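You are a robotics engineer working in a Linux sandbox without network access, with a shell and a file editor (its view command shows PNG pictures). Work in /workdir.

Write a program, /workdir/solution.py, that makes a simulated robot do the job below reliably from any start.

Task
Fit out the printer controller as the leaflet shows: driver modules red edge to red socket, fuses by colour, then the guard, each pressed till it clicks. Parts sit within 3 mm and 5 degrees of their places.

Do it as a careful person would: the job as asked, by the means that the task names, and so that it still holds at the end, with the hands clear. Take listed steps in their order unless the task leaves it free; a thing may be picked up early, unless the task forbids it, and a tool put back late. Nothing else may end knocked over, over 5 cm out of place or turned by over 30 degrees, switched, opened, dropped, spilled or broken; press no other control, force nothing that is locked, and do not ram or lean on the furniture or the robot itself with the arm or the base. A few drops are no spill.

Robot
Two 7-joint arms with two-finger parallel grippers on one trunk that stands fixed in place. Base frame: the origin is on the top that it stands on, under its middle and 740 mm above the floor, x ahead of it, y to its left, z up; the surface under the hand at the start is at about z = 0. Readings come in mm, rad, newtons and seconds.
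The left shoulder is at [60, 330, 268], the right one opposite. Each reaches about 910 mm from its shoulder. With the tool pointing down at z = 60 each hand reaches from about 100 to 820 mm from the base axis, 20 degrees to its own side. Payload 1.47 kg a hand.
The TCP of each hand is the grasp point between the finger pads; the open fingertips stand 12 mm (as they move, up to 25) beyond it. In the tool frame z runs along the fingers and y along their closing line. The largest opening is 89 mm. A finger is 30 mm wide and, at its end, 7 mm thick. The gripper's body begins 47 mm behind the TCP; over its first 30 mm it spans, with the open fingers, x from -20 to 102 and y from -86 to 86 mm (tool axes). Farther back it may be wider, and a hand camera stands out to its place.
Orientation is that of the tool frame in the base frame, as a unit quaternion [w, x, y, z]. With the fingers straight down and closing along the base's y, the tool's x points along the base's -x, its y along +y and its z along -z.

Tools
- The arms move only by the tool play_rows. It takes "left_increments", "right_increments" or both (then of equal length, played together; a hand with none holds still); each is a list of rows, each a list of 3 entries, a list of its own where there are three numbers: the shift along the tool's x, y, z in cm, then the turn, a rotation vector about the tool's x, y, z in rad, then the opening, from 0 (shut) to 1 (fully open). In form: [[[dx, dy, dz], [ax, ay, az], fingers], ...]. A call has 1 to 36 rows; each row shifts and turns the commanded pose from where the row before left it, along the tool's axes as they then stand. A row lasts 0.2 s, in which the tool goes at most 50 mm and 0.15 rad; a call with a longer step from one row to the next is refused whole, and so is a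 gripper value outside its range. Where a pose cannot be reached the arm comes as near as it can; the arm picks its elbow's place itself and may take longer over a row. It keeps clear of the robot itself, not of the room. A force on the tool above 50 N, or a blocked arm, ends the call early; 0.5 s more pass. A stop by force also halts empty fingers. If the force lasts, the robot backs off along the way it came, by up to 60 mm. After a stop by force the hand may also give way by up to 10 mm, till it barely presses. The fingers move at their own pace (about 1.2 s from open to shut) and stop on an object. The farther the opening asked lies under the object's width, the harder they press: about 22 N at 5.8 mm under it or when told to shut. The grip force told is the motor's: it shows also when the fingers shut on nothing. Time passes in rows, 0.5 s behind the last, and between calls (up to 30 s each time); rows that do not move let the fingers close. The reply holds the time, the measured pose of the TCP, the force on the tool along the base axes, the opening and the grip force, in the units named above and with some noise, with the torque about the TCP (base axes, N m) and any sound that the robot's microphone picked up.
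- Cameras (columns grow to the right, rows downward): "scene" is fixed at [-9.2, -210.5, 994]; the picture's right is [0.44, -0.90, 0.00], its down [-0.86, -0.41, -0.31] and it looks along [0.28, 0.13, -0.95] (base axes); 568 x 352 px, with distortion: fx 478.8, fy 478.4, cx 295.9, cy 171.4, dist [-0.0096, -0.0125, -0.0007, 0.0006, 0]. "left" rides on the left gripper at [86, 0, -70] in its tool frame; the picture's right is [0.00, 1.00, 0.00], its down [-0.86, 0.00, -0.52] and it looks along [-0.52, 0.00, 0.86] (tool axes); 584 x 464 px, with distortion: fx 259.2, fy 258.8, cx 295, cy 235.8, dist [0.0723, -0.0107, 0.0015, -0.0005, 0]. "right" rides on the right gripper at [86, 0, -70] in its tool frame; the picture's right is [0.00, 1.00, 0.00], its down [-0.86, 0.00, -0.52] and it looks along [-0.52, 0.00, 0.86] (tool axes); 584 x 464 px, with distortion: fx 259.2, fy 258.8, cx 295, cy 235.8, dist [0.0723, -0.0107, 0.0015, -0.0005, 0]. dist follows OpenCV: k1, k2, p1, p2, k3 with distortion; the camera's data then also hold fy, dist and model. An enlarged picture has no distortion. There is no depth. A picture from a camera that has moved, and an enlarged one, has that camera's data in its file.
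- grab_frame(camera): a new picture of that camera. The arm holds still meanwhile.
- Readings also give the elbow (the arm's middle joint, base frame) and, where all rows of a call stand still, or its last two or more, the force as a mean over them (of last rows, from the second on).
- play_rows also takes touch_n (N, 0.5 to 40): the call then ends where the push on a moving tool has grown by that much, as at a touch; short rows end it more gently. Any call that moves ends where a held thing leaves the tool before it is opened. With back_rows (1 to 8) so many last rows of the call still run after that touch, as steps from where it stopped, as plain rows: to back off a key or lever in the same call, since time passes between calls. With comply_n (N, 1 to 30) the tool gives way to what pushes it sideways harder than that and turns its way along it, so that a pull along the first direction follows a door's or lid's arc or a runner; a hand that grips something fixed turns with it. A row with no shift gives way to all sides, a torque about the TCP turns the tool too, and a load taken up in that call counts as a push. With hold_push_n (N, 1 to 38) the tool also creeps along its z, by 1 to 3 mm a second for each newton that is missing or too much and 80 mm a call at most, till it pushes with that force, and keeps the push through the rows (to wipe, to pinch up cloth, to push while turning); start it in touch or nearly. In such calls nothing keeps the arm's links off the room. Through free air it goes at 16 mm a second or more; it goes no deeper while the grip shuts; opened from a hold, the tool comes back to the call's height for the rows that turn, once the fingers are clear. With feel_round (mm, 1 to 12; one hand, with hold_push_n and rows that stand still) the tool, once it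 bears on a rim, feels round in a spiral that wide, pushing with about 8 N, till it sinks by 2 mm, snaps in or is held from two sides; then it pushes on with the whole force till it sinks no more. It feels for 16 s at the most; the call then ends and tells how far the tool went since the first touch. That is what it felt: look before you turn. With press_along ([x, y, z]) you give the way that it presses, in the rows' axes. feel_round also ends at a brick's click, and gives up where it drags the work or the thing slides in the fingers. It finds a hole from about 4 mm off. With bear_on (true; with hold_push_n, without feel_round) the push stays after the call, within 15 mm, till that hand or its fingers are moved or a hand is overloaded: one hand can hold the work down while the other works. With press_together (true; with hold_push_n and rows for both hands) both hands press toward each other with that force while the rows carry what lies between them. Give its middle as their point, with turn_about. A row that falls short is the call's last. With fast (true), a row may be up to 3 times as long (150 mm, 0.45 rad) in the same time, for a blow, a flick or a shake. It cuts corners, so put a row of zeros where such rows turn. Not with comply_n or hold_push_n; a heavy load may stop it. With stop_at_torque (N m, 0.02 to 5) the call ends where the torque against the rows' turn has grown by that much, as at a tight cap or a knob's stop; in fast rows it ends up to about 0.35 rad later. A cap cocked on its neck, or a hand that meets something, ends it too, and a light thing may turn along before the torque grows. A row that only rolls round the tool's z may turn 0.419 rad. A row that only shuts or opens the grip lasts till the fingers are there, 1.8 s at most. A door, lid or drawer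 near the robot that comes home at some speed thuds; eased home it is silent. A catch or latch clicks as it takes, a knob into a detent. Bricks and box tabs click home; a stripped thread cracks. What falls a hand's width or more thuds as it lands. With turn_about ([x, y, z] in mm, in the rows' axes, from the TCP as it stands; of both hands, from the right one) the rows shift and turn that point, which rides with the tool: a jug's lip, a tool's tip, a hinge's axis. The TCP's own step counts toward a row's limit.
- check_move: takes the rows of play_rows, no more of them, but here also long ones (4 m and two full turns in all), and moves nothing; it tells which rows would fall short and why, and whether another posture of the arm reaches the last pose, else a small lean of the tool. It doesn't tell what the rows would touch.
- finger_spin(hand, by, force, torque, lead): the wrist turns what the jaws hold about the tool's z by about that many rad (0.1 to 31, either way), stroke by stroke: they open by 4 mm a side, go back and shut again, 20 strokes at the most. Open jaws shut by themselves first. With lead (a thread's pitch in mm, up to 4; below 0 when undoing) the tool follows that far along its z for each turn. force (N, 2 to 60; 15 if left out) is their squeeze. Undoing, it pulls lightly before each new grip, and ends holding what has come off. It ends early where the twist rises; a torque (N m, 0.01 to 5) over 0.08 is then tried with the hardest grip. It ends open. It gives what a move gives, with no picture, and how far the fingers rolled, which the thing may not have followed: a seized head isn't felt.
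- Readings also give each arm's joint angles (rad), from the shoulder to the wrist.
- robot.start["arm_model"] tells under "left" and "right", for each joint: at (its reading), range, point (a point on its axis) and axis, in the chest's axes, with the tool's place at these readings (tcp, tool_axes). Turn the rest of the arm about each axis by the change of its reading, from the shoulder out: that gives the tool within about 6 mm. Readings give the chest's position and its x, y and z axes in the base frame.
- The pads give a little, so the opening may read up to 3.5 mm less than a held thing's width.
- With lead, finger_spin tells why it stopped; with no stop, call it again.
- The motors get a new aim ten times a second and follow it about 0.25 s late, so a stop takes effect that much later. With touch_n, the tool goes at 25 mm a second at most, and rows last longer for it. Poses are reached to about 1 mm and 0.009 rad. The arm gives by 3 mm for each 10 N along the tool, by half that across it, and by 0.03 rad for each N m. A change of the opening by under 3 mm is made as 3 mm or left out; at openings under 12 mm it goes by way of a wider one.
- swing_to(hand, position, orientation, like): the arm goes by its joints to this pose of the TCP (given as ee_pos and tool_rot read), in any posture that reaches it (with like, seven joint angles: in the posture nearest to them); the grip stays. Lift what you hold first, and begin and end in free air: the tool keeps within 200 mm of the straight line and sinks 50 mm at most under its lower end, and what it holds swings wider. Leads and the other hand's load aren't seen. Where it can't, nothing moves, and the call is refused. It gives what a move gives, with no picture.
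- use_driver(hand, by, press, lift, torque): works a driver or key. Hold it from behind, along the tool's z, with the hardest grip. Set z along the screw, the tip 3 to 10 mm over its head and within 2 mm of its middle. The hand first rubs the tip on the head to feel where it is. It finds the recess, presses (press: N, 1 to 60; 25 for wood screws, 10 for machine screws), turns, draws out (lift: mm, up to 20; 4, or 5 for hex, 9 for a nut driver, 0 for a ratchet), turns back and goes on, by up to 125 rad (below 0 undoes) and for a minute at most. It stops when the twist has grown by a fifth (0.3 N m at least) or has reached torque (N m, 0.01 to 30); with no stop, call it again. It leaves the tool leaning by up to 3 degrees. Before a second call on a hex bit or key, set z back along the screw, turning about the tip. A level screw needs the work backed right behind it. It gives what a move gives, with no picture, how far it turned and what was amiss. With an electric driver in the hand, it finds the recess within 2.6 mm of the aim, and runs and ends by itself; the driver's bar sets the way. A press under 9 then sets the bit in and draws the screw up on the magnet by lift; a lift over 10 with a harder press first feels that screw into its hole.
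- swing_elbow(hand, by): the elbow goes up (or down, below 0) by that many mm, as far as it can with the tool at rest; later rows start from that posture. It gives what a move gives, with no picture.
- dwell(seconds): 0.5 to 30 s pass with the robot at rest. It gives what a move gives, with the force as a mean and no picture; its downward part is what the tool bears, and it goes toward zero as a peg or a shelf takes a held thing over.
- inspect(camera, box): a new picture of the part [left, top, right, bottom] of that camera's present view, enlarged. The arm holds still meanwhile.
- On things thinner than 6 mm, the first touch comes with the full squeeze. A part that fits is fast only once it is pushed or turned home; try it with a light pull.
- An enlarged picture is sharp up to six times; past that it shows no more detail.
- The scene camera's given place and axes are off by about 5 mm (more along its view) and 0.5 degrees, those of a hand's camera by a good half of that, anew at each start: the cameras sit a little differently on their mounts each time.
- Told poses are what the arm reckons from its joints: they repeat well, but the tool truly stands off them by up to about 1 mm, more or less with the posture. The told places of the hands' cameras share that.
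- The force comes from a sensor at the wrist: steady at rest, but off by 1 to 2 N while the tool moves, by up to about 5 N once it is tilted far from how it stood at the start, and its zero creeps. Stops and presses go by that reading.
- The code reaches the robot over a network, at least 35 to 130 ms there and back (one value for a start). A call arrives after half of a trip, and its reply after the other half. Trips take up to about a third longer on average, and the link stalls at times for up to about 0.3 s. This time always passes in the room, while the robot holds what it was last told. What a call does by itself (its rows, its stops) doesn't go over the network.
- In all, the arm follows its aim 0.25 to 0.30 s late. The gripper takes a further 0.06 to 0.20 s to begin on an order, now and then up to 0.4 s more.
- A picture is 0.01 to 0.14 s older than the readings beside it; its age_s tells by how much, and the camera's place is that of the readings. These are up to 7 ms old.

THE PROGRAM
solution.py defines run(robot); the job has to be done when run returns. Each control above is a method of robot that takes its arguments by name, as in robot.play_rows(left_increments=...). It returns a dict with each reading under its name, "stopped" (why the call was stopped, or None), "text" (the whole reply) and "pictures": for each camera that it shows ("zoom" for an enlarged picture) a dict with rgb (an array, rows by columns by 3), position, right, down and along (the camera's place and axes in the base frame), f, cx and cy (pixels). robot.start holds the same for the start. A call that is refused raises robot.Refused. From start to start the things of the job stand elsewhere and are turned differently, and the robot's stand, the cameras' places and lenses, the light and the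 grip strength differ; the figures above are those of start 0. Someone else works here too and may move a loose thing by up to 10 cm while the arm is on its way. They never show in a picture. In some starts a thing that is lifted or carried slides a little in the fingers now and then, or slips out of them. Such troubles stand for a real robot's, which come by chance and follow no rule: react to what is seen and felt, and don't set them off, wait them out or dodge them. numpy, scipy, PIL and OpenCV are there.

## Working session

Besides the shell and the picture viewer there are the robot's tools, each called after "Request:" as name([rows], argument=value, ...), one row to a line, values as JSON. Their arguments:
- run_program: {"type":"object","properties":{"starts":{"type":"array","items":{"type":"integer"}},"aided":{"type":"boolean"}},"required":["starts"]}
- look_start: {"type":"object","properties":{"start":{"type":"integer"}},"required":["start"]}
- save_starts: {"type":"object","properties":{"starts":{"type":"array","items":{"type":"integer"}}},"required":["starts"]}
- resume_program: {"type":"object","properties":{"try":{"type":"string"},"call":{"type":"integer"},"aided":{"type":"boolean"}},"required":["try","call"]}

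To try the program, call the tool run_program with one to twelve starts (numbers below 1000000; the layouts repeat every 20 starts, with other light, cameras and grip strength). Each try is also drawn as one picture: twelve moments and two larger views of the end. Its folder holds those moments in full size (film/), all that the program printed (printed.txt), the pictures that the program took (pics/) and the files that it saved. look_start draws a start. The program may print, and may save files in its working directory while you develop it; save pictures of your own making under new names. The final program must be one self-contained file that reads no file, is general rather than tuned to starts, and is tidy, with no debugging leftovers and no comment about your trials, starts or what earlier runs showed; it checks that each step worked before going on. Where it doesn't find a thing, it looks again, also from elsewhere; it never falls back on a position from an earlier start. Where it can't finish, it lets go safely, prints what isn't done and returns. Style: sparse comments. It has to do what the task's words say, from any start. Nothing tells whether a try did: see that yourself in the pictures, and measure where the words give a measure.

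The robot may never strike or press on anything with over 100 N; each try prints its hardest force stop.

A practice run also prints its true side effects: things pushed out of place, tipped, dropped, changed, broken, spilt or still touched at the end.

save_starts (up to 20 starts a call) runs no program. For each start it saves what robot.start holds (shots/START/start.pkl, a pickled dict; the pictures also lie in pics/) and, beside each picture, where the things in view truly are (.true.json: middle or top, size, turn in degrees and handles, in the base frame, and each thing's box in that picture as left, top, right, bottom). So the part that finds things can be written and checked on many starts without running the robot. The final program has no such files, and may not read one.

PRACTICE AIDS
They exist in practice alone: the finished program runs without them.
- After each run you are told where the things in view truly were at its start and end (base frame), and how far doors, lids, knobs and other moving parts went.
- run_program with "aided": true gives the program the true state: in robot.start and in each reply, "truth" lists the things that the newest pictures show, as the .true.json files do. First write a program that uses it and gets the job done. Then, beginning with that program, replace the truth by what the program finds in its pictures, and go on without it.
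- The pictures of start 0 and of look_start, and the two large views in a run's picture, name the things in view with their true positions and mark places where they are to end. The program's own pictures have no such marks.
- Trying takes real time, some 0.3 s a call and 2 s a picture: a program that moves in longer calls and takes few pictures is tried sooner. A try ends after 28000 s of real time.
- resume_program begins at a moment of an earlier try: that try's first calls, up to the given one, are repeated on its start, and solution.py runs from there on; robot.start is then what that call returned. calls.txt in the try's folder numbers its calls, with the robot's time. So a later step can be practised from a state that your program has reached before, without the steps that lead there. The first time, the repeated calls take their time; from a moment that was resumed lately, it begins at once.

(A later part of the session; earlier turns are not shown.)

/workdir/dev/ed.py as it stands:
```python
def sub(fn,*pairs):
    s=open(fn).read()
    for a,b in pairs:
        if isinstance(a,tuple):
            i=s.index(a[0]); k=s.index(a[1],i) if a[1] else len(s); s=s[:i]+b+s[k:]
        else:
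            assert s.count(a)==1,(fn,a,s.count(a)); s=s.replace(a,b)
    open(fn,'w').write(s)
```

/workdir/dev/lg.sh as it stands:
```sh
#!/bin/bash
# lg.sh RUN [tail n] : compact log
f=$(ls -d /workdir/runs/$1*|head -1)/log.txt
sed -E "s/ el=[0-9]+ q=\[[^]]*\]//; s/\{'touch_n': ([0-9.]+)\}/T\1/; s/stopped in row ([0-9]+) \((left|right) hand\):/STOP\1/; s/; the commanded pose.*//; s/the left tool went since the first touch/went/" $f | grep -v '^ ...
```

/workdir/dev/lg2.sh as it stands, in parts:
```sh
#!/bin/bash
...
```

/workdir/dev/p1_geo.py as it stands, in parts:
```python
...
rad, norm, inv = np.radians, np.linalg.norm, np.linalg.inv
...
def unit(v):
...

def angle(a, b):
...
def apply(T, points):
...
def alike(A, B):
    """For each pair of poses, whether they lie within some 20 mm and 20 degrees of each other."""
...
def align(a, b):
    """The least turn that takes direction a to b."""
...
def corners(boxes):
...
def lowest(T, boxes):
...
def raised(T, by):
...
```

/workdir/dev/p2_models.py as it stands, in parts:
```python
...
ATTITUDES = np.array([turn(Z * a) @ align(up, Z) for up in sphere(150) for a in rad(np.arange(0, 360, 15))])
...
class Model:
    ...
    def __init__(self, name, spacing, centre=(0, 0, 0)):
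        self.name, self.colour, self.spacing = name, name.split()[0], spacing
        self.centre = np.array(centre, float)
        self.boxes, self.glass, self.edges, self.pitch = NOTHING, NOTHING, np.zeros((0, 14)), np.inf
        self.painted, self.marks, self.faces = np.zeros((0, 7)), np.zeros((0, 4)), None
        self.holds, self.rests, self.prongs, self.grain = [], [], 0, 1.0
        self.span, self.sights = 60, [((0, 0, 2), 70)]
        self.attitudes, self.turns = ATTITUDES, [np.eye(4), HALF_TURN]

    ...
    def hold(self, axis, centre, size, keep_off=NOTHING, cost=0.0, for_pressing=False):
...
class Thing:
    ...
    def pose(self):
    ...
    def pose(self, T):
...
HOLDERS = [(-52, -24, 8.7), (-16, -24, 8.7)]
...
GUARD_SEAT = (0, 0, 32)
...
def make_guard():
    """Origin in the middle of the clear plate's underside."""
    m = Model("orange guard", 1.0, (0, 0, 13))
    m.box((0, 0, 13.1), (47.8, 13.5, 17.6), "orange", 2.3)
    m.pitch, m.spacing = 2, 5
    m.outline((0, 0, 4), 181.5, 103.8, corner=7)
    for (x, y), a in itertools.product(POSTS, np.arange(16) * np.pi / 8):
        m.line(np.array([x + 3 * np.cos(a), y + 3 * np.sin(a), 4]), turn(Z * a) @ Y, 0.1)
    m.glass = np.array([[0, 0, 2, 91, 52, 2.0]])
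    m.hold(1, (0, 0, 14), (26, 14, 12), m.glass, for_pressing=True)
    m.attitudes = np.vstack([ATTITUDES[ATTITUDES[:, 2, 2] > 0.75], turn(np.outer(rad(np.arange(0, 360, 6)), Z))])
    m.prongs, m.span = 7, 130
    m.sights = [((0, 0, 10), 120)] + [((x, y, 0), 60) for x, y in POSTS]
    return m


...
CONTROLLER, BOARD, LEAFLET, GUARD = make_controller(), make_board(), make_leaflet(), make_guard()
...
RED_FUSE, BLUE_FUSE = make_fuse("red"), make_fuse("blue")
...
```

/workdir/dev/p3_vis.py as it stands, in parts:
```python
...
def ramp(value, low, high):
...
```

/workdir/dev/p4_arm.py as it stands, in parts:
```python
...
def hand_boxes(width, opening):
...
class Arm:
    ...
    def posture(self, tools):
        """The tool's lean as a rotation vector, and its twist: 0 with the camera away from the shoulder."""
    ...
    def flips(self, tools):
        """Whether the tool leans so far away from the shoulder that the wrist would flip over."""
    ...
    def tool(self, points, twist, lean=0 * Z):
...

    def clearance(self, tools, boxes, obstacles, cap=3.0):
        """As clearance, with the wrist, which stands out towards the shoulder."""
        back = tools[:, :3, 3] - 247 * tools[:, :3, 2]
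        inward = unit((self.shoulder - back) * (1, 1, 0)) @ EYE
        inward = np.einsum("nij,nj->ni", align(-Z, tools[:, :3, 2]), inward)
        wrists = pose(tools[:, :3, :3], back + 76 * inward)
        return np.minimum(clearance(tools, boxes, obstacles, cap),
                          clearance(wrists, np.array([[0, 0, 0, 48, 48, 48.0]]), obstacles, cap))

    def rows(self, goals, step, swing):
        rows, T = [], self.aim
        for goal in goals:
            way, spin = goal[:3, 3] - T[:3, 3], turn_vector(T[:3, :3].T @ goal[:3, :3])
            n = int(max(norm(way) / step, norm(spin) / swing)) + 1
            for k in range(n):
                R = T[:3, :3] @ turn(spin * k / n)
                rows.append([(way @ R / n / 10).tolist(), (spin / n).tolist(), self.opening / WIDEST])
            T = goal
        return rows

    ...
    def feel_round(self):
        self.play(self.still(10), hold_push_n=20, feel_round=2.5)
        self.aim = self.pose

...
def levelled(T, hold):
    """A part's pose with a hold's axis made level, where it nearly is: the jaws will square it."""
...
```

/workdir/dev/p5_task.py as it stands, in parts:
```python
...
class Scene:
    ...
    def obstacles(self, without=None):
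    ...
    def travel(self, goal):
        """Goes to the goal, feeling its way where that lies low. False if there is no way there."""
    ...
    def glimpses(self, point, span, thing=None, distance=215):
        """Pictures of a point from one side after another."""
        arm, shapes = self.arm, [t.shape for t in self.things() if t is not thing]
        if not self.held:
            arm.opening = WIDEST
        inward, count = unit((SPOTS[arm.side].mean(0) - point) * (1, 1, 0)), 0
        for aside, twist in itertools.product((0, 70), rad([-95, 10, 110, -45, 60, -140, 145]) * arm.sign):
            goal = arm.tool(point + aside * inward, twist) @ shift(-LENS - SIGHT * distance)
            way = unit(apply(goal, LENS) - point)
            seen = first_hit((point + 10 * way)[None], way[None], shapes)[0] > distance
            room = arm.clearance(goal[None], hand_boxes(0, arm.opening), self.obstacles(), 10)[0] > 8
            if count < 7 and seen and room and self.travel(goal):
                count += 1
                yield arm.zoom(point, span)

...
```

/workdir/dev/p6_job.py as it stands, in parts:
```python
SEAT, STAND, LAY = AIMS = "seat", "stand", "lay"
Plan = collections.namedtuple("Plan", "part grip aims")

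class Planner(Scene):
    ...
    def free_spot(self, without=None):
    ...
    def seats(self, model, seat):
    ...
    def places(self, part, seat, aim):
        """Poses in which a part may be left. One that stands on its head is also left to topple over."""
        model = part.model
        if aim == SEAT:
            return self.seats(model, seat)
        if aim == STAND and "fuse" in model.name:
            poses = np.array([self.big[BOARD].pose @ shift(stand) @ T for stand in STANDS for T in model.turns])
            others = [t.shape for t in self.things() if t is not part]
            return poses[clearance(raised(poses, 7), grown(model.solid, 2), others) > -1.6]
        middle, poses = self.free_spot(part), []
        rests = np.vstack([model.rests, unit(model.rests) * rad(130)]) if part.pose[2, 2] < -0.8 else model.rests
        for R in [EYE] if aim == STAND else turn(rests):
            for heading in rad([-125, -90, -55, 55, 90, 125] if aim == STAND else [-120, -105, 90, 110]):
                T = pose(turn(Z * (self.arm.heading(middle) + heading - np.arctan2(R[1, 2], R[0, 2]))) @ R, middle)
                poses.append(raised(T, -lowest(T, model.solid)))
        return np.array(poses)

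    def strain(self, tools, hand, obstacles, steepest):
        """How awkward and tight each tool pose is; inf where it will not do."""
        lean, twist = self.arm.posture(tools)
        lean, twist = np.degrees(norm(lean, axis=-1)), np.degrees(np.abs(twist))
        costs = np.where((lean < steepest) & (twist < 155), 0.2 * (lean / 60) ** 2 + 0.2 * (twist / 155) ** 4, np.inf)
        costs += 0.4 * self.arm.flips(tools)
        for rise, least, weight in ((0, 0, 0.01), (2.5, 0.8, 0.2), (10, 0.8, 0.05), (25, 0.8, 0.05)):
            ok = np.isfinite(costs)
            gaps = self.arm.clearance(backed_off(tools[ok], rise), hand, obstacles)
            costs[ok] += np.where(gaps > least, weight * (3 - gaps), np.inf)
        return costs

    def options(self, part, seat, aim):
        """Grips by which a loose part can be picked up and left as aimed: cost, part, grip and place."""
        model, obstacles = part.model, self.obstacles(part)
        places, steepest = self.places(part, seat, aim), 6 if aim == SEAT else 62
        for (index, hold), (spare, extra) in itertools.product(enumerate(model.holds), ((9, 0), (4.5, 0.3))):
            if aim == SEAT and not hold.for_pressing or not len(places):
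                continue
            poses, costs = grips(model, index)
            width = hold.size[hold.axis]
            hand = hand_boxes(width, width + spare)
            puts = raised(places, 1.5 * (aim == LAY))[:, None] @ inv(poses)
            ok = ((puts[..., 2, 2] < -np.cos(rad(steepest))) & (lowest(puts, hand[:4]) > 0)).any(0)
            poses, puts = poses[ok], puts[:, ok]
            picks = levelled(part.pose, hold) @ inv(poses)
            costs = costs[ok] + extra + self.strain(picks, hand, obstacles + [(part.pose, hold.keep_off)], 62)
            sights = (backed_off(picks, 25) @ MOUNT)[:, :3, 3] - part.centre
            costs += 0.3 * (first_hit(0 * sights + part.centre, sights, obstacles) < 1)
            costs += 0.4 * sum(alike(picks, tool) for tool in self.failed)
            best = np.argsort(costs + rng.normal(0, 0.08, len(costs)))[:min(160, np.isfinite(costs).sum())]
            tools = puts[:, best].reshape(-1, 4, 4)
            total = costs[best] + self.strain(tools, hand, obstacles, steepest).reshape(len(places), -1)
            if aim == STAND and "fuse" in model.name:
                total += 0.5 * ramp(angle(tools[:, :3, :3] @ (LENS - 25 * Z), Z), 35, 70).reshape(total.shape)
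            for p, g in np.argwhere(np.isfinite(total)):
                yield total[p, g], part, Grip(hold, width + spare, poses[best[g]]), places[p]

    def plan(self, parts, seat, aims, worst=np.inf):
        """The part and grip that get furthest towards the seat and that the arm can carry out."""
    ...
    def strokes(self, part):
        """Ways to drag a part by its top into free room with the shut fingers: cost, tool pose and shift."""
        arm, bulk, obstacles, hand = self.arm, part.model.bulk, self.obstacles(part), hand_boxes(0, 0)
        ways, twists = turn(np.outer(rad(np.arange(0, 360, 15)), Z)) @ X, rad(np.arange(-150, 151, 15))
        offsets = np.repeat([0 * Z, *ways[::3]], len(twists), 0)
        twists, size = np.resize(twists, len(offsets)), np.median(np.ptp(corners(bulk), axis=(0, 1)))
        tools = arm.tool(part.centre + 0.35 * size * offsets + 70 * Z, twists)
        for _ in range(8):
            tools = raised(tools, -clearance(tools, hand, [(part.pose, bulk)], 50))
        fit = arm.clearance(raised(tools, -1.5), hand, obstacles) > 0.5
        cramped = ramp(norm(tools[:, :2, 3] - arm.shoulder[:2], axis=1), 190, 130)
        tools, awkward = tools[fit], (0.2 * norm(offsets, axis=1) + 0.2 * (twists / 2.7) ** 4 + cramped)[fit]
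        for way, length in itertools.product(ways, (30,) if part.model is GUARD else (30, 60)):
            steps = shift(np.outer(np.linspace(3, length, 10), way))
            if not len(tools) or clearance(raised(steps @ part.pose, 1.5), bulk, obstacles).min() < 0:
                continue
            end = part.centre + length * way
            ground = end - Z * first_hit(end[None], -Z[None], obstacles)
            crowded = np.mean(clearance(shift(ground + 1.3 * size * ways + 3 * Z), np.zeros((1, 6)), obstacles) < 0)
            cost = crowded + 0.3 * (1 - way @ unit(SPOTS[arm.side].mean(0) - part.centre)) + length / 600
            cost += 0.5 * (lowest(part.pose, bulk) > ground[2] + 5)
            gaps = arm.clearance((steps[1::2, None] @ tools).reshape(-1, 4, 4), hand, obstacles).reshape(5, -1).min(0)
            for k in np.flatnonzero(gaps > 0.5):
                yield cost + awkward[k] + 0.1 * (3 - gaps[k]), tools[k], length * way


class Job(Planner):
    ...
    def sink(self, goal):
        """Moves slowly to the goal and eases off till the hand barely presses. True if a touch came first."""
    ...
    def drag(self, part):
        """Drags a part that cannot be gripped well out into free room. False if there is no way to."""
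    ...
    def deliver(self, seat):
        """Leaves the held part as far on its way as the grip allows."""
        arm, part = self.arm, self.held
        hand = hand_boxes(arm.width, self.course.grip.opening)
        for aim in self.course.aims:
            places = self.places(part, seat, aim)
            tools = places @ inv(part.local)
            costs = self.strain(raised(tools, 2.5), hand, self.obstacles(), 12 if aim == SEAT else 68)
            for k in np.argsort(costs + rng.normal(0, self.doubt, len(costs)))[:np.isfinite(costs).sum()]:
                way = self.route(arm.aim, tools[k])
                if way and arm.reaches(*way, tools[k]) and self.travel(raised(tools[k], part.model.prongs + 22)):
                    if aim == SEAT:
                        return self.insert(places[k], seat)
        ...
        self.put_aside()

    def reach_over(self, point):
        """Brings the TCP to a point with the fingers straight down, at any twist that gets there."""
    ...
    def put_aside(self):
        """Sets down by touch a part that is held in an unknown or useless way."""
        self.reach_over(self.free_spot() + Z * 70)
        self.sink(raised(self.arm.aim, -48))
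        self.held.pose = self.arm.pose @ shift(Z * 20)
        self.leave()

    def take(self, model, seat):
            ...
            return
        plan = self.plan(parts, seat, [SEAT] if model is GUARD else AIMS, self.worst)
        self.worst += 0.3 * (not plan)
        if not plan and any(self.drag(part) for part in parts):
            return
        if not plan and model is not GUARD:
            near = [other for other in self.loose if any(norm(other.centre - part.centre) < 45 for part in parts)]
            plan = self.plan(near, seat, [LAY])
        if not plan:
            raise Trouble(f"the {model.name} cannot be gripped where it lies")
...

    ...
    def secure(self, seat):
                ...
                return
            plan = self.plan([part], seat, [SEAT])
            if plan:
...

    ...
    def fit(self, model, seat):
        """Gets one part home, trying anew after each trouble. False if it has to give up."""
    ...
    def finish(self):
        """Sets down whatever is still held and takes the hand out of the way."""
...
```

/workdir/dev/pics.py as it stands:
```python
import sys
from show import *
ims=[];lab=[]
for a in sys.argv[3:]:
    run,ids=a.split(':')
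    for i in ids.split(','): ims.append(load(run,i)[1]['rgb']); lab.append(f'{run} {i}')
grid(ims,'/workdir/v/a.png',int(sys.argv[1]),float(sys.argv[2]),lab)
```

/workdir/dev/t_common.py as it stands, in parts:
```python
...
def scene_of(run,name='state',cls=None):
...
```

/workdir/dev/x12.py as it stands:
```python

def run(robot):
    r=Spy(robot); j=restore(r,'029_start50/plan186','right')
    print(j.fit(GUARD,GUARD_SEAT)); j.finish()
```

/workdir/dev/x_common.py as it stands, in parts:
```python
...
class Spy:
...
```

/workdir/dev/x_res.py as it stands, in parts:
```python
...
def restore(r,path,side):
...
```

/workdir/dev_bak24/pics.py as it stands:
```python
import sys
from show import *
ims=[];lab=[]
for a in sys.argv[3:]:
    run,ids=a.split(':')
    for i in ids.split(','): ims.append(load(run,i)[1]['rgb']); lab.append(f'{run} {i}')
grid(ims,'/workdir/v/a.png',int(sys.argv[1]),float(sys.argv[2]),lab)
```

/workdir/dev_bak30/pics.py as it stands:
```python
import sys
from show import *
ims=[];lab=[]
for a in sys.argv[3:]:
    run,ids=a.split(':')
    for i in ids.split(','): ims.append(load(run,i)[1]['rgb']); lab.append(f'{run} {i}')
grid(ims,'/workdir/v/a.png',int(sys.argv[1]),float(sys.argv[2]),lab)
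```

```bash
cd /workdir/dev; cat > /tmp/e.py <<'E'
from ed import sub
sub('p6_job.py',
('''        cramped = ramp(norm(tools[:, :2, 3] - arm.shoulder[:2], axis=1), 190, 130)
        tools, awkward = tools[fit], (0.2 * norm(offsets, axis=1) + 0.2 * (twists / 2.7) ** 4 + cramped)[fit]
        for way, length in itertools.product(ways, (30,) if part.model is GUARD else (30, 60)):
''','''        tools, awkward = tools[fit], (0.2 * norm(offsets, axis=1) + 0.2 * (twists / 2.7) ** 4)[fit]
        for way, length in itertools.product(ways, (30, 60)):
'''),
('''        arm, bulk, obstacles, hand = self.arm, part.model.bulk, self.obstacles(part), hand_boxes(0, 0)
''','''        arm, solid, obstacles, hand = self.arm, part.model.solid, self.obstacles(part), hand_boxes(0, 0)
'''),
('''        twists, size = np.resize(twists, len(offsets)), np.median(np.ptp(corners(bulk), axis=(0, 1)))
        tools = arm.tool(part.centre + 0.35 * size * offsets + 70 * Z, twists)
''','''        twists = np.resize(twists, len(offsets))
        tools = arm.tool(part.centre + 7 * offsets + 70 * Z, twists)
'''),
('[(part.pose, bulk)], 50','[part.shape], 50'),
('1.5), bulk, obstacles).min() < 0','1.5), solid, obstacles).min() < 0'),
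('ground + 1.3 * size * ways + 3 * Z','ground + 25 * ways + 3 * Z'),
('lowest(part.pose, bulk) >','lowest(*part.shape) >'),
('''        if not plan and any(self.drag(part) for part in parts):
            return
        if not plan and model is not GUARD:
''','''        if not plan and model is not GUARD:
            if any(self.drag(part) for part in parts):
                return
'''),
('''        costs += 0.4 * self.arm.flips(tools)
''','''        costs += 0.4 * self.arm.flips(tools) + self.arm.cramped(tools) + 0.02 * np.maximum(lean - 6, 0) * (steepest < 45)
'''),
('self.places(part, seat, aim), 6 if aim == SEAT else 62','self.places(part, seat, aim), model.lean if aim == SEAT else 62'),
('12 if aim == SEAT else 68)','6 + (part.model.lean if aim == SEAT else 62))'),
)
sub('p5_task.py',
('''            if count < 7 and seen and room and self.travel(goal):''','''            if count < 7 and seen and room and not arm.cramped(goal[None])[0] and self.travel(goal):'''))
sub('p4_arm.py',
(('    def clearance(self, tools','    def rows('),'''    def wrists(self, tools):
        """Where the wrist is: it stands out towards the shoulder."""
        back = tools[:, :3, 3] - 247 * tools[:, :3, 2]
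        inward = unit((self.shoulder - back) * (1, 1, 0))
        return back + 76 * np.einsum("nij,nj->ni", align(-Z, tools[:, :3, 2]), inward)

    def cramped(self, tools):
        """From 0 to 1, how near the elbow comes to being fully folded."""
        return ramp(norm(self.wrists(tools) - self.shoulder, axis=1), 105, 75)

    def clearance(self, tools, boxes, obstacles, cap=3.0):
        """As clearance, with the wrist."""
        wrists = pose(tools[:, :3, :3], self.wrists(tools))
        return np.minimum(clearance(tools, boxes, obstacles, cap),
                          clearance(wrists, np.array([[0, 0, 0, 48, 48, 48.0]]), obstacles, cap))

'''),
('hold_push_n=20, feel_round=2.5)','hold_push_n=20, feel_round=2.5, press_along=(-self.aim[2, :3]).tolist())'))
sub('p2_models.py',
('self.holds, self.rests, self.prongs, self.grain = [], [], 0, 1.0','self.holds, self.rests, self.prongs, self.lean, self.grain = [], [], 0, 6, 1.0'),
('''    m.attitudes = np.vstack([ATTITUDES[ATT''','''    m.hold(0, (0, 0, 14), (47.8, 10, 12), m.glass, 0.4, for_pressing=True)
    m.attitudes = np.vstack([ATTITUDES[ATT'''),
('m.prongs, m.span = 7, 130','m.prongs, m.lean, m.span = 7, 32, 130'))
E
PYTHONPATH=. python3 /tmp/e.py; cat > t_g.py <<'E'
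from t_common import *
for n in ('159','173','186'):
    j=scene_of('029_start50','plan'+n,Job); j.loose=j.found; j.arm=j.right; part=j.loose[0]; t=time.time()
    o=sorted(j.options(part,GUARD_SEAT,SEAT),key=lambda o:o[0]); print(n,len(o),time.time()-t)
    for c,_,g,pl in o[:200:20]:
        pick=levelled(part.pose,g.hold)@inv(g.pose); put=pl@inv(g.pose)
        f=lambda T:f'lean {np.degrees(norm(j.arm.posture(T)[0])):.0f} tw {np.degrees(j.arm.posture(T)[1]):.0f} d {norm(j.arm.wrists(T[None])[0]-j.arm.shoulder):.0f}'
        print(f'  {c:.2f} axis {g.hold.axis} at {apply(g.pose,g.hold.centre).round(1)}',f(pick),'|',f(put))
a=j.arm
for r,z in ((160,47),(166,60),(160,122),(135,122),(155,151),(185,151)): print(r,z,norm(a.wrists(a.tool(np.array([60.+r,-330,z]),0)[None])[0]-a.shoulder))
E
python3 t_g.py
```

```text
159 1280 1.4419543743133545
  0.21 axis 1 at [ 0.   0.  19.2] lean 10 tw -86 d 135 | lean 10 tw -61 d 184
  0.32 axis 1 at [ 5.   0.  17.7] lean 10 tw -87 d 134 | lean 10 tw -63 d 181
  0.38 axis 1 at [ 0.   0.  21.5] lean 15 tw -85 d 143 | lean 15 tw -61 d 199
  0.42 axis 1 at [ 0.   0.  20.7] lean 15 tw -88 d 135 | lean 15 tw 119 d 198
  0.49 axis 1 at [ 5.  0. 20.] lean 15 tw -87 d 141 | lean 15 tw -62 d 195
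  0.53 axis 1 at [ 0.   0.  20.7] lean 10 tw 92 d 130 | lean 10 tw -61 d 185
  0.56 axis 1 at [ 5.  0. 23.] lean 10 tw 94 d 130 | lean 10 tw -62 d 184
  0.60 axis 1 at [ 9.   0.  19.2] lean 10 tw 95 d 129 | lean 10 tw -63 d 180
  0.62 axis 1 at [-9.  0. 17.] lean 10 tw 92 d 133 | lean 10 tw 117 d 178
  0.63 axis 1 at [-5.  0. 20.] lean 20 tw 94 d 150 | lean 20 tw -63 d 131
173 1280 1.2571828365325928
  0.33 axis 1 at [ 0.  0. 20.] lean 15 tw 72 d 118 | lean 15 tw -61 d 198
  0.54 axis 1 at [-5.   0.  20.7] lean 15 tw 70 d 121 | lean 15 tw -60 d 201
  0.61 axis 1 at [ 0.   0.  20.7] lean 20 tw -109 d 133 | lean 20 tw 120 d 213
  0.67 axis 1 at [ 5.  0. 23.] lean 15 tw 73 d 117 | lean 15 tw -62 d 197
  0.72 axis 1 at [ 0.   0.  20.7] lean 10 tw -108 d 106 | lean 10 tw 119 d 185
  0.75 axis 0 at [ 5.   0.  17.9] lean 15 tw -17 d 152 | lean 15 tw 28 d 217
  0.78 axis 1 at [ 5.  0. 20.] lean 15 tw 73 d 116 | lean 15 tw -62 d 195
  0.80 axis 1 at [ 5.   0.  22.2] lean 20 tw 72 d 131 | lean 20 tw 117 d 132
  0.83 axis 1 at [ 0.   0.  21.5] lean 15 tw 71 d 119 | lean 15 tw 117 d 135
  0.85 axis 1 at [ 0.   0.  22.2] lean 15 tw -109 d 119 | lean 15 tw -63 d 136
186 1280 1.3558204174041748
  0.71 axis 0 at [ 0.   0.  17.9] lean 19 tw -21 d 118 | lean 15 tw 27 d 221
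  0.86 axis 0 at [ 9.   0.  17.2] lean 19 tw -23 d 111 | lean 15 tw 28 d 214
  0.92 axis 0 at [ 5.   0.  19.4] lean 23 tw -21 d 138 | lean 20 tw 28 d 239
  0.98 axis 1 at [ 5.   0.  21.5] lean 18 tw 64 d 115 | lean 30 tw 116 d 128
  1.02 axis 1 at [-5.   0.  20.7] lean 42 tw 69 d 103 | lean 30 tw -64 d 128
  1.04 axis 1 at [-5.   0.  21.5] lean 42 tw 69 d 104 | lean 30 tw -64 d 128
  1.08 axis 0 at [ 5.   0.  20.2] lean 27 tw -20 d 161 | lean 25 tw 27 d 259
  1.10 axis 0 at [-9.   0.  22.4] lean 15 tw -20 d 106 | lean 10 tw 26 d 209
  1.13 axis 0 at [-5.   0.  18.7] lean 15 tw -21 d 100 | lean 10 tw 27 d 204
  1.15 axis 1 at [ 9.   0.  17.7] lean 18 tw 66 d 110 | lean 30 tw -62 d 236
160 47 87.93179174792287
166 60 98.08669634563131
160 122 131.36590120727706
135 122 116.97008164483799
155 151 152.121661836834
185 151 169.6496389621861
```

```bash
cd /workdir/dev; cat > /tmp/e.py <<'E'
from ed import sub
sub('p6_job.py',
(''' + self.arm.cramped(tools) + 0.02 * np.maximum(lean - 6, 0) * (steepest < 45)''',''' + self.arm.cramped(tools)'''),
('''            costs += 0.4 * sum(alike(picks, tool) for tool in self.failed)
''','''            costs += 0.4 * sum(alike(picks, tool) for tool in self.failed)
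            costs += 0.03 * (aim == SEAT) * np.maximum(angle(poses[:, :3, 2], -Z) - 5, 0)
'''))
sub('p5_task.py',
('''            if count < 7 and seen and room and not arm.cramped(goal[None])[0] and self.travel(goal):''',
'''            if count < 7 and seen and room and norm(goal[:2, 3] - arm.shoulder[:2]) > 175 and self.travel(goal):'''))
E
PYTHONPATH=. python3 /tmp/e.py; python3 t_g.py | grep -A3 -E "^1[0-9][0-9] 1"; ./build.sh x_common.py x6.py x_res.py x12.py
```

```text
159 1280 1.4296438694000244
  0.28 axis 1 at [ 0.   0.  19.2] lean 10 tw -86 d 135 | lean 10 tw -61 d 184
  0.39 axis 1 at [ 5.   0.  17.7] lean 10 tw -87 d 134 | lean 10 tw -63 d 181
  0.45 axis 1 at [-5.   0.  19.2] lean 10 tw 91 d 131 | lean 10 tw -60 d 186
--
173 1280 1.2848684787750244
  0.45 axis 1 at [ 0.  0. 20.] lean 15 tw 72 d 118 | lean 15 tw -61 d 198
  0.67 axis 1 at [ 0.   0.  21.5] lean 20 tw 71 d 133 | lean 20 tw -60 d 213
  0.74 axis 1 at [ 5.   0.  21.5] lean 15 tw -110 d 122 | lean 15 tw 120 d 201
--
186 1280 1.3538494110107422
  0.83 axis 0 at [ 0.   0.  17.9] lean 19 tw -21 d 118 | lean 15 tw 27 d 221
  0.97 axis 0 at [ 5.   0.  20.2] lean 19 tw -22 d 116 | lean 15 tw 28 d 219
  1.05 axis 0 at [ 0.   0.  19.4] lean 23 tw -20 d 142 | lean 20 tw 27 d 242
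--
160 122 131.36590120727706
135 122 116.97008164483799
155 151 152.121661836834
185 151 169.6496389621861
```

Request:
resume_program(try="029_start50", call=955, aided=true)

```text
start 50: the program ran to its end; ended at 1869 s after 150 calls; force stops 0; side effects: none; picture: runs/032_start50/film.png
truly, at the start (base frame, mm): printer controller middle [203.0, -172.0, 40.0], turned 166.0 degrees; blue driver module middle [246.0, 68.0, 16.0], turned 102.0 degrees; blue driver module middle [151.0, -36.0, 12.0], turned -177.0 degrees; blue driver module middle [258.0, -67.0, 7.0], turned 101.0 degrees; gold driver module middle [153.0, 90.0, 7.0], turned -45.0 degrees; red blade fuse middle [336.0, -54.0, 2.0], turned -113.0 degrees; blue blade fuse middle [337.0, 2.0, 2.0], turned -122.0 degrees; board guard middle [197.0, -478.0, 20.0], turned -134.0 degrees; controller leaflet middle [471.0, -169.0, 133.0], turned -85.0 degrees; module board middle [240.0, 15.0, 10.0], turned -90.0 degrees; guard board middle [222.0, -387.0, 5.0], turned -71.0 degrees
truly, at the end (base frame, mm): printer controller middle [203.0, -172.0, 40.0], turned 166.0 degrees; blue driver module middle [244.0, -205.0, 53.0], turned 166.0 degrees; blue driver module middle [213.0, -197.0, 53.0], turned 166.0 degrees; blue driver module middle [182.0, -189.0, 54.0], turned 166.0 degrees; gold driver module middle [151.0, -182.0, 53.0], turned 166.0 degrees; red blade fuse middle [259.0, -161.0, 51.0], turned 167.0 degrees; blue blade fuse middle [224.0, -153.0, 51.0], turned 166.0 degrees; board guard middle [203.0, -172.0, 83.0], turned 166.0 degrees; guard board middle [223.0, -387.0, 5.0], turned -71.0 degrees
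trying again: the orange guard does not lie in the fingers as it should
trying again: the right arm was stopped: stopped in row 7 (right hand): the force on the tool changed by as much as was asked; the commanded pose now lies on the row's line, as far along as the tool got
trying again: the right arm was stopped: stopped in row 7 (right hand): the force on the tool changed by as much as was asked; the commanded pose now lies on the row's line, as far along as the tool got
trying again: the right arm was stopped: stopped in row 7 (right hand): the force on the tool changed by as much as was asked; the commanded pose now lies on the row's line, as far along as the tool got
trying again: the right arm was stopped: stopped in row 7 (right hand): the force on the tool changed by as much as was asked; the commanded pose now lies on the row's line, as far along as the tool got
trying again: the right arm was stopped: stopped in row 8 (right hand): the force on the tool changed by as much as was asked; the commanded pose now lies on the row's line, as far along as the tool got
trying again: the right arm was stopped: stopped in row 8 (right hand): the force on the tool changed by as much as was asked; the commanded pose now lies on the row's line, as far along as the tool got
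trying again: the right arm was stopped: stopped in row 9 (right hand): the force on the tool changed by as much as was asked; the commanded pose now lies on the row's line, as far along as the tool got
True
```

```bash
cd /workdir/dev; W=170 ./lg2.sh 032_start50 | sed "s/{'stops so far': [0-9]*}//" | head -120; python3 pics.py 3 0.8 032_start50:0,1,2,3,4,5
```

```text
< plan 5s orange guard at [ 187. -301. 42.] tilt 12 -> seat axis 0 w 47.8 open 56.8 lean 19 twist -21 hold at [ 0. 0. 17.9] phi 15
[3] r 19 p=[189.5, -311.6, 90.2] w=56.4/0 F=[0.0, 0.4, 0.9] 
[4] r 4 T5 p=[189.4, -311.4, 84.3] w=56.4/0 F=[0.1, 0.3, 0.7] 
 track orange guard 0.80 d=[ 0.12 -0.14 -0.12] 0.2deg zoom#0
[6] r 6 T4 p=[190.5, -308.2, 69.6] w=56.4/0 F=[0.1, 0.2, 1.0] 
[7] r 13 T3.5 p=[190.5, -306.7, 59.9] w=56.4/0 F=[0.0, 0.4, 0.7] 
[8] r 4 p=[190.5, -306.7, 60.0] w=48.1/27 F=[-0.1, 0.1, 1.2] 
[9] r 7 p=[188.3, -309.7, 81.6] w=48.1/27 F=[-2.2, 1.9, -8.0] 
[10] r 5 p=[190.8, -311.2, 104.5] w=48.1/28 F=[3.0, 0.5, -2.0] 
 track orange guard 0.30 d=[-2.54 1.98 -7.39] 5.6deg zoom#3
!!! TROUBLE in check_held: the orange guard does not lie in the fingers as it should z#3
[14] r 7 p=[189.3, -316.3, 128.5] w=48.1/27 F=[1.7, 0.5, 0.1] 
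[17] r 13 p=[240.0, -420.7, 100.5] w=48.1/27 F=[0.1, 0.4, -0.2] 
[18] r 9 T5 p=[240.0, -420.1, 79.8] w=48.1/27 F=[-0.1, 0.4, -0.2] STOP7
!!! TROUBLE in put_aside: the right arm was stopped: STOP7
[19] r 7 p=[239.8, -420.4, 105.0] w=48.1/28 F=[0.0, 0.3, -0.4] 
[22] r 11 p=[239.7, -420.0, 100.3] w=48.1/27 F=[0.0, 0.4, -0.2] 
[23] r 9 T5 p=[239.5, -421.2, 78.8] w=48.1/28 F=[0.0, 0.4, -0.3] STOP7
!!! TROUBLE in put_aside: the right arm was stopped: STOP7
[24] r 7 p=[239.6, -420.9, 104.2] w=48.1/27 F=[0.1, 0.5, -0.2] 
[27] r 11 p=[240.5, -419.0, 100.6] w=48.1/27 F=[0.1, 0.5, -0.4] 
[28] r 9 T5 p=[240.8, -419.6, 77.5] w=48.1/27 F=[0.0, 0.5, -0.2] STOP7
!!! TROUBLE in put_aside: the right arm was stopped: STOP7
[29] r 7 p=[239.9, -419.1, 103.2] w=48.1/27 F=[-0.2, 0.4, -0.5] 
[32] r 11 p=[239.3, -419.4, 100.6] w=48.1/27 F=[0.1, 0.4, -0.2] 
[33] r 9 T5 p=[239.4, -419.4, 76.6] w=48.1/27 F=[0.0, 0.4, -0.4] STOP7
!!! TROUBLE in put_aside: the right arm was stopped: STOP7
[34] r 7 p=[239.1, -419.2, 101.8] w=48.1/27 F=[-0.1, 0.4, -0.3] 
[37] r 11 p=[240.4, -419.9, 100.9] w=48.1/27 F=[-0.2, 0.2, -0.3] 
[38] r 9 T5 p=[241.5, -420.4, 76.0] w=48.1/27 F=[-0.2, 0.4, -0.3] STOP8
!!! TROUBLE in put_aside: the right arm was stopped: STOP8
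[39] r 7 p=[240.8, -420.1, 100.9] w=48.1/27 F=[0.0, 0.3, -0.3] 
[42] r 11 p=[239.5, -419.6, 100.4] w=48.1/27 F=[-0.1, 0.3, -0.4] 
[43] r 9 T5 p=[240.0, -419.8, 73.8] w=48.1/27 F=[-0.1, 0.3, -0.4] STOP8
!!! TROUBLE in put_aside: the right arm was stopped: STOP8
[44] r 7 p=[240.2, -420.2, 98.9] w=48.1/27 F=[-0.1, 0.3, -0.3] 
[47] r 11 p=[240.5, -420.4, 100.5] w=48.1/27 F=[-0.1, 0.1, -0.4] 
[48] r 9 T5 p=[240.9, -420.5, 71.7] w=48.1/27 F=[-0.1, 0.5, 1.3] STOP9
!!! TROUBLE in put_aside: the right arm was stopped: STOP9
[49] r 7 p=[240.5, -420.2, 96.6] w=48.1/27 F=[0.0, 0.3, -0.3] 
[52] r 11 p=[329.4, -554.9, 100.0] w=48.1/27 F=[-0.1, 0.2, -0.2] 
[53] r 9 T5 p=[329.6, -554.8, 69.8] w=48.1/28 F=[0.0, 0.4, -0.2] 
[54] r 36 T3.5 p=[329.6, -555.1, 62.3] w=48.1/27 F=[0.1, 0.6, -0.5] STOP11
[55] r 4 p=[329.6, -555.1, 62.5] w=57.3/0 F=[0.1, 0.3, 0.6] 
[56] r 7 p=[329.8, -554.6, 87.2] w=57.3/0 F=[-0.1, 0.4, 0.6] 
 find orange guard 2 [ 333. -567. 21.] 0.61 473 tilt 0 zoom#5
 find orange guard 3 [ 331. -567. 21.] 0.75 465 tilt 1 zoom#6
< put_aside 46s 
< survey 29s 
< plan 5s orange guard at [ 337. -561. 13.] tilt 0 -> seat axis 1 w 14.0 open 23.0 lean 5 twist -91 hold at [ 5. 0. 18.5] phi 5
[88] r 19 p=[342.2, -555.8, 80.7] w=22.8/0 F=[-0.1, 0.4, 0.6] 
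[89] r 7 T5 p=[342.2, -556.0, 57.0] w=22.8/0 F=[-0.2, 0.4, 0.7] 
 track orange guard 0.77 d=[ 0.21 -0.13 -0.02] 0.7deg zoom#14
[91] r 6 T4 p=[342.7, -556.1, 41.9] w=22.8/0 F=[-0.2, 0.4, 0.7] 
[95] r 12 T3.5 p=[342.3, -556.3, 31.7] w=22.8/0 F=[-0.1, 0.3, 0.7] 
[96] r 4 p=[342.3, -556.3, 31.6] w=14.0/27 F=[0.0, 0.2, 0.6] 
[97] r 7 p=[341.5, -556.6, 57.0] w=14.0/26 F=[-0.1, 0.4, -0.4] 
[98] r 5 p=[341.3, -556.3, 77.2] w=14.0/26 F=[0.0, 0.3, -0.3] 
 track orange guard 0.76 d=[0.2 0.07 0.03] 0.5deg zoom#17
< check_held 3s G [ 5.4 -0.1 18.1] turned 0.5
[104] r 36 p=[247.4, -217.2, 132.9] w=14.0/26 F=[-0.2, 0.5, -0.2] 
[105] r 8 p=[208.9, -173.6, 130.6] w=14.0/26 F=[-0.2, 0.2, -0.3] 
 track orange guard 0.78 d=[ 0.09 -0.03 -0.01] 0.5deg zoom#20
< check_held 0s G [ 5.4 -0.1 18.1] turned 0.1
 refit controller 0.74 d=[ 0.83 -0.22 0.07] 0.1deg zoom#20
[109] r 6 T4 p=[209.2, -173.3, 115.7] w=14.0/26 F=[-0.2, 0.3, -0.3] 
 track orange guard 0.75 d=[ 0.07 -0.02 0.02] 0.5deg zoom#23
< check_held 0s G [ 5.3 -0.1 18.1] turned 0.5
 refit controller 0.64 d=[-0.24 0.19 -0.02] 0.1deg zoom#23
< line_up 13s miss [ -0.31 0.31 -12.96] 0.3deg
 height 12.96
[114] r 16 T3.5 p=[209.0, -174.0, 107.3] w=14.0/27 F=[-0.7, 1.3, -0.7] STOP11
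 height 4.46
[115] r 4 p=[209.1, -174.0, 106.2] w=14.0/26 F=[-2.8, 1.9, 0.0] 
[116] r 4 p=[209.2, -173.8, 105.5] w=14.0/27 F=[-0.3, 1.0, 2.1] 
[117] r 4 p=[209.3, -173.6, 105.3] w=14.0/26 F=[-1.2, -0.3, 6.6] 
[118] r 3 p=[209.3, -173.6, 105.3] w=14.0/26 F=[-1.2, -0.1, 6.7] 
[119] r 3 p=[209.3, -173.6, 105.3] w=14.0/26 F=[-0.5, -0.1, 4.2] 
[120] r 3 p=[209.3, -173.5, 105.3] w=14.0/26 F=[-0.7, -0.1, 4.2] 
[121] r 3 p=[209.2, -173.6, 105.3] w=14.0/26 F=[0.2, 0.7, 5.8] 
 height 2.50
 height 2.50
[122] r 4 p=[209.3, -173.5, 105.2] w=14.0/26 F=[-2.3, -1.4, 9.7] 
[123] r 4 p=[209.3, -173.5, 105.1] w=14.0/26 F=[-2.7, -1.7, 14.4] 
[124] r 4 p=[209.3, -173.7, 105.0] w=14.0/26 F=[-5.0, 0.1, 17.3] 
[125] r 3 p=[209.1, -173.6, 104.0] w=14.0/26 F=[-4.2, -3.4, 18.4] {'heard': 'snap', 'stops so far': 1}
[126] r 3 p=[209.1, -173.7, 104.0] w=14.0/26 F=[-1.7, -1.0, 16.7] 
[127] r 3 p=[209.1, -173.7, 104.0] w=14.0/27 F=[-2.6, -1.6, 19.4] 
[130] r 3 p=[209.0, -173.7, 104.0] w=14.0/26 F=[2.6, 3.3, 2.3] 
[131] r 3 p=[208.9, -173.6, 104.0] w=14.0/26 F=[1.5, 1.7, 3.5] 
[132] r 4 p=[208.9, -173.7, 104.0] w=14.0/26 F=[3.0, 4.0, 0.0] 
[133] r 3 p=[208.9, -173.7, 104.0] w=14.0/26 F=[2.6, 2.7, 0.5] 
[134] r 3 p=[208.9, -173.6, 104.0] w=14.0/26 F=[0.3, 1.7, 0.6] 
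[135] r 4 p=[208.9, -173.6, 103.9] w=23.2/0 F=[-0.2, 0.4, 0.8] 
[136] r 7 p=[208.9, -173.6, 128.7] w=23.2/0 F=[-0.2, 0.4, 0.8] 
< insert 80s 
 track orange guard 0.55 d=[-0.08 -0.46 0.22] 1.4deg zoom#25
< is_home 10s True off [0.05 0.14 0.93] tilt 0.9
< secure 10s 
```

View /workdir/v/a.png

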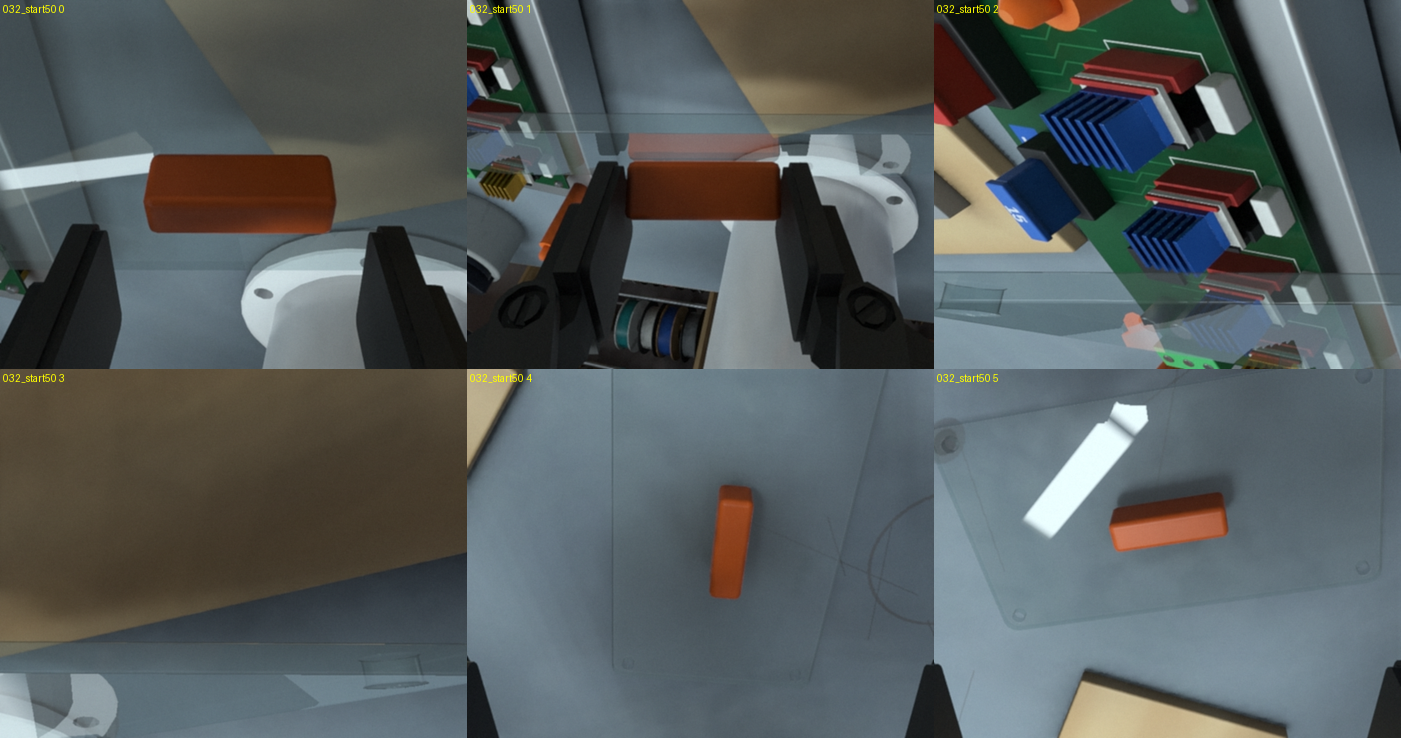

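```bash
cd /workdir/dev; cat > /tmp/e.py <<'E'
from ed import sub
sub('p6_job.py',
('''            costs += 0.03 * (aim == SEAT) * np.maximum(angle(poses[:, :3, 2], -Z) - 5, 0)
''',''),
('''SEAT, STAND, LAY = AIMS = "seat", "stand", "lay"
''','''# Where a grip leads: into the seat with the fingers upright or slanting, to standing, or to lying.
SEAT, SLANT, STAND, LAY = "seat", "slant", "stand", "lay"
STEEPEST = {SEAT: 6, SLANT: 30, STAND: 62, LAY: 62}
'''),
('''        if aim == SEAT:
            return self.seats(model, seat)''','''        if aim in (SEAT, SLANT):
            return self.seats(model, seat)'''),
('model.lean if aim == SEAT else 62\n','STEEPEST[aim]\n'),
('6 + (part.model.lean if aim == SEAT else 62))','STEEPEST[aim] + 6)'),
('if aim == SEAT and not hold.for_pressing','if aim in (SEAT, SLANT) and not hold.for_pressing'),
('''                    if aim == SEAT:
                        return self.insert''','''                    if aim in (SEAT, SLANT):
                        return self.insert'''),
('[SEAT] if model is GUARD else AIMS, self.worst','[SEAT, SLANT] if model is GUARD else [SEAT, STAND, LAY], self.worst'),
('self.plan([part], seat, [SEAT])','self.plan([part], seat, [SEAT, SLANT])'),
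('''        self.reach_over(self.free_spot() + Z * 70)
        self.sink(raised(self.arm.aim, -48))
''','''        height = self.held.model.span + 10
        self.reach_over(self.free_spot() + Z * height)
        self.sink(raised(self.arm.aim, 22 - height))
'''))
sub('p2_models.py',
('self.holds, self.rests, self.prongs, self.lean, self.grain = [], [], 0, 6, 1.0','self.holds, self.rests, self.prongs, self.grain = [], [], 0, 1.0'),
('m.prongs, m.lean, m.span = 7, 32, 130','m.prongs, m.span = 7, 130'),
('m.glass, 0.4, for_pressing=True','m.glass, 0.6, for_pressing=True'))
E
PYTHONPATH=. python3 /tmp/e.py; sed -i 's/o=sorted(j.options(part,GUARD_SEAT,SEAT),key=lambda o:o\[0\])/o=sorted(j.options(part,GUARD_SEAT,sys.argv[1]),key=lambda o:o[0])/; s/o\[:200:20\]/o[:60:10]/' t_g.py; python3 t_g.py seat | head -21;  python3 t_g.py slant | sed -n 15,21p
cat > x12.py <<'E'

def run(robot):
    r=Spy(robot); j=restore(r,'029_start56/plan76','left')
    print(j.fit(RED_FUSE,HOLDERS[0]),j.fit(BLUE_FUSE,HOLDERS[1]),j.fit(GUARD,GUARD_SEAT)); j.finish()
E
./build.sh x_common.py x6.py x_res.py x12.py
```

```text
159 1280 0.5942733287811279
  0.61 axis 1 at [-5.   0.  18.5] lean 5 tw -85 d 131 | lean 5 tw -61 d 173
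  0.67 axis 1 at [ 0.  0. 23.] lean 5 tw -86 d 131 | lean 5 tw -62 d 173
  0.70 axis 1 at [ 5.   0.  17.7] lean 5 tw -88 d 127 | lean 5 tw 119 d 173
  0.75 axis 1 at [ 5.   0.  20.7] lean 5 tw 95 d 131 | lean 5 tw 120 d 174
  0.85 axis 1 at [ 5.   0.  22.2] lean 5 tw 95 d 132 | lean 5 tw 120 d 175
  0.91 axis 1 at [-5.   0.  18.5] lean 5 tw -85 d 131 | lean 5 tw -61 d 173
173 1280 0.42391157150268555
  0.90 axis 1 at [-5.   0.  18.5] lean 5 tw 71 d 96 | lean 5 tw -61 d 173
  1.02 axis 1 at [ 5.   0.  17.7] lean 5 tw -109 d 96 | lean 5 tw 119 d 173
  1.09 axis 1 at [-5.  0. 23.] lean 5 tw 71 d 97 | lean 5 tw -60 d 175
  1.14 axis 1 at [-9.   0.  20.7] lean 5 tw 70 d 98 | lean 5 tw -60 d 176
  1.19 axis 1 at [ 9.   0.  18.5] lean 5 tw -110 d 98 | lean 5 tw 120 d 175
  1.22 axis 1 at [ 9.  0. 20.] lean 5 tw -110 d 98 | lean 5 tw 120 d 176
186 1280 0.4639930725097656
  1.60 axis 1 at [-5.   0.  18.5] lean 7 tw 64 d 58 | lean 5 tw -61 d 173
  1.68 axis 1 at [ 5.   0.  18.5] lean 17 tw 69 d 55 | lean 5 tw 119 d 173
  1.73 axis 1 at [ 5.   0.  17.7] lean 17 tw 69 d 54 | lean 5 tw 119 d 173
  1.80 axis 1 at [ 0.   0.  23.7] lean 17 tw -112 d 58 | lean 5 tw -62 d 174
  1.90 axis 1 at [ 0.   0.  18.5] lean 7 tw 66 d 57 | lean 5 tw -62 d 171
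  1.92 axis 1 at [ 0.  0. 17.] lean 12 tw 66 d 53 | lean 0 tw -62 d 158
186 979 1.1559247970581055
  0.39 axis 1 at [ 5.   0.  20.7] lean 18 tw 64 d 115 | lean 30 tw -61 d 240
  0.55 axis 1 at [ 0.   0.  23.7] lean 18 tw -118 d 119 | lean 30 tw 121 d 245
  0.60 axis 1 at [ 0.  0. 23.] lean 42 tw 71 d 107 | lean 30 tw 121 d 244
  0.65 axis 1 at [ 0.  0. 26.] lean 18 tw 62 d 121 | lean 30 tw -59 d 246
  0.69 axis 1 at [ 5.   0.  24.5] lean 18 tw 64 d 117 | lean 30 tw -60 d 243
  0.74 axis 1 at [ 5.   0.  23.7] lean 42 tw -110 d 105 | lean 30 tw -60 d 242
```

Request:
resume_program(try="029_start56", call=397, aided=true)

```text
start 56: the program ran to its end; ended at 2239 s after 720 calls; force stops 0; side effects: none; picture: runs/033_start56/film.png
truly, at the start (base frame, mm): printer controller middle [268.0, -71.0, 40.0], turned -167.0 degrees; blue driver module middle [297.0, 136.0, 22.0], turned -84.0 degrees; blue driver module middle [230.0, 42.0, 16.0], turned 72.0 degrees; blue driver module middle [322.0, 55.0, 16.0], turned 31.0 degrees; gold driver module middle [224.0, 149.0, 16.0], turned -68.0 degrees; red blade fuse middle [377.0, 78.0, 2.0], turned -157.0 degrees; blue blade fuse middle [359.0, 176.0, 8.0], turned 49.0 degrees; board guard middle [281.0, -271.0, 20.0], turned 97.0 degrees; controller leaflet middle [493.0, -130.0, 133.0], turned -90.0 degrees; guard board middle [273.0, -290.0, 5.0], turned -93.0 degrees; module board middle [285.0, 105.0, 10.0], turned -84.0 degrees
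truly, at the end (base frame, mm): printer controller middle [268.0, -71.0, 40.0], turned -167.0 degrees; blue driver module middle [320.0, -82.0, 53.0], turned -167.0 degrees; blue driver module middle [289.0, -89.0, 53.0], turned -166.0 degrees; blue driver module middle [258.0, -96.0, 53.0], turned -166.0 degrees; gold driver module middle [227.0, -104.0, 53.0], turned -167.0 degrees; red blade fuse middle [314.0, -36.0, 51.0], turned 13.0 degrees; blue blade fuse middle [278.0, -44.0, 51.0], turned 13.0 degrees; board guard middle [281.0, -271.0, 20.0], turned 97.0 degrees; guard board middle [273.0, -290.0, 5.0], turned -93.0 degrees; controller leaflet middle [493.0, -130.0, 133.0], turned -90.0 degrees; module board middle [284.0, 104.0, 10.0], turned -84.0 degrees
trying again: the controller is not to be seen
trying again: the controller is not to be seen
trying again: the controller is not to be seen
ABORT the controller is not to be seen
```

```bash
cd /workdir/dev; W=150 ./lg2.sh 033_start56 | grep -E "TROUBLE|< plan|< drag|find " | head -40; grep -n "locate" ../runs/033_start56/log.txt | tail -14
```

```text
< plan 1s NONE
 find red fuse 2 [389. 125. 2.] 0.92 221 tilt 86 zoom#1
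< drag 38s 
< plan 3s red fuse at [389. 125. 3.] tilt 86 -> lay axis 0 w 19.2 open 28.2 lean 4 twist 148 hold at [ 0. 0. 24.5] phi 90
 find red fuse 2 [390. 380. 3.] 0.84 222 tilt 87 zoom#6
< plan 3s red fuse at [390. 380. 3.] tilt 87 -> stand axis 0 w 19.2 open 28.2 lean 57 twist -96 hold at [-12. 0. 25.2] phi 30
 find red fuse 2 [336. 138. 24.] 0.68 125 tilt 1 zoom#12
 find red fuse 3 [334. 140. 22.] 0.75 110 tilt 2 zoom#13
< plan 2s red fuse at [335. 140. 23.] tilt 2 -> seat axis 1 w 5.4 open 14.4 lean 2 twist -50 hold at [ 0. 0. 20.4] phi 0
< plan 3s blue fuse at [361. 173. 7.] tilt 106 -> lay axis 0 w 19.2 open 23.7 lean 19 twist -14 hold at [-9. 0. 25.2] phi 110
 find blue fuse 2 [390. 381. 3.] 0.82 227 tilt 87 zoom#24
< plan 2s blue fuse at [390. 381. 3.] tilt 87 -> stand axis 0 w 19.2 open 28.2 lean 62 twist -93 hold at [-12. 0. 25.2] phi 25
 find blue fuse 2 [337. 138. 24.] 0.81 86 tilt 0 zoom#31
< plan 1s blue fuse at [336. 140. 23.] tilt 0 -> seat axis 1 w 5.4 open 14.4 lean 5 twist -50 hold at [ 0. 0. 20.4] phi 5
!!! TROUBLE in survey: the controller is not to be seen z#75
!!! TROUBLE in survey: the controller is not to be seen z#127
!!! TROUBLE in survey: the controller is not to be seen z#180
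422:   locate controller 0.20 6 [329.  -8.  39.] zoom#58
438:   locate controller 0.20 2 [266.   7.  39.] zoom#72
448:   locate controller 0.00 8 [147.  40.  39.] zoom#77
450:   locate controller 0.00 8 [146.  40.  39.] zoom#79
494:   locate controller 0.52 8 [391.   0.  39.] zoom#109
510:   locate controller 0.16 -2 [448. -54.  39.] zoom#123
520:   locate controller 0.37 8 [244.  10.  39.] zoom#129
522:   locate controller 0.00 8 [135.  37.  39.] zoom#131
566:   locate controller 0.52 9 [390.   1.  39.] zoom#162
582:   locate controller 0.41 8 [271. -70.  39.] zoom#175
592:   locate controller 0.00 8 [148.  42.  39.] zoom#182
594:   locate controller 0.00 8 [149.  42.  39.] zoom#184
624:   locate controller 0.26 4 [330.  -4.  39.] zoom#209
640:   locate controller 0.33 8 [245.  10.  39.] zoom#223
```

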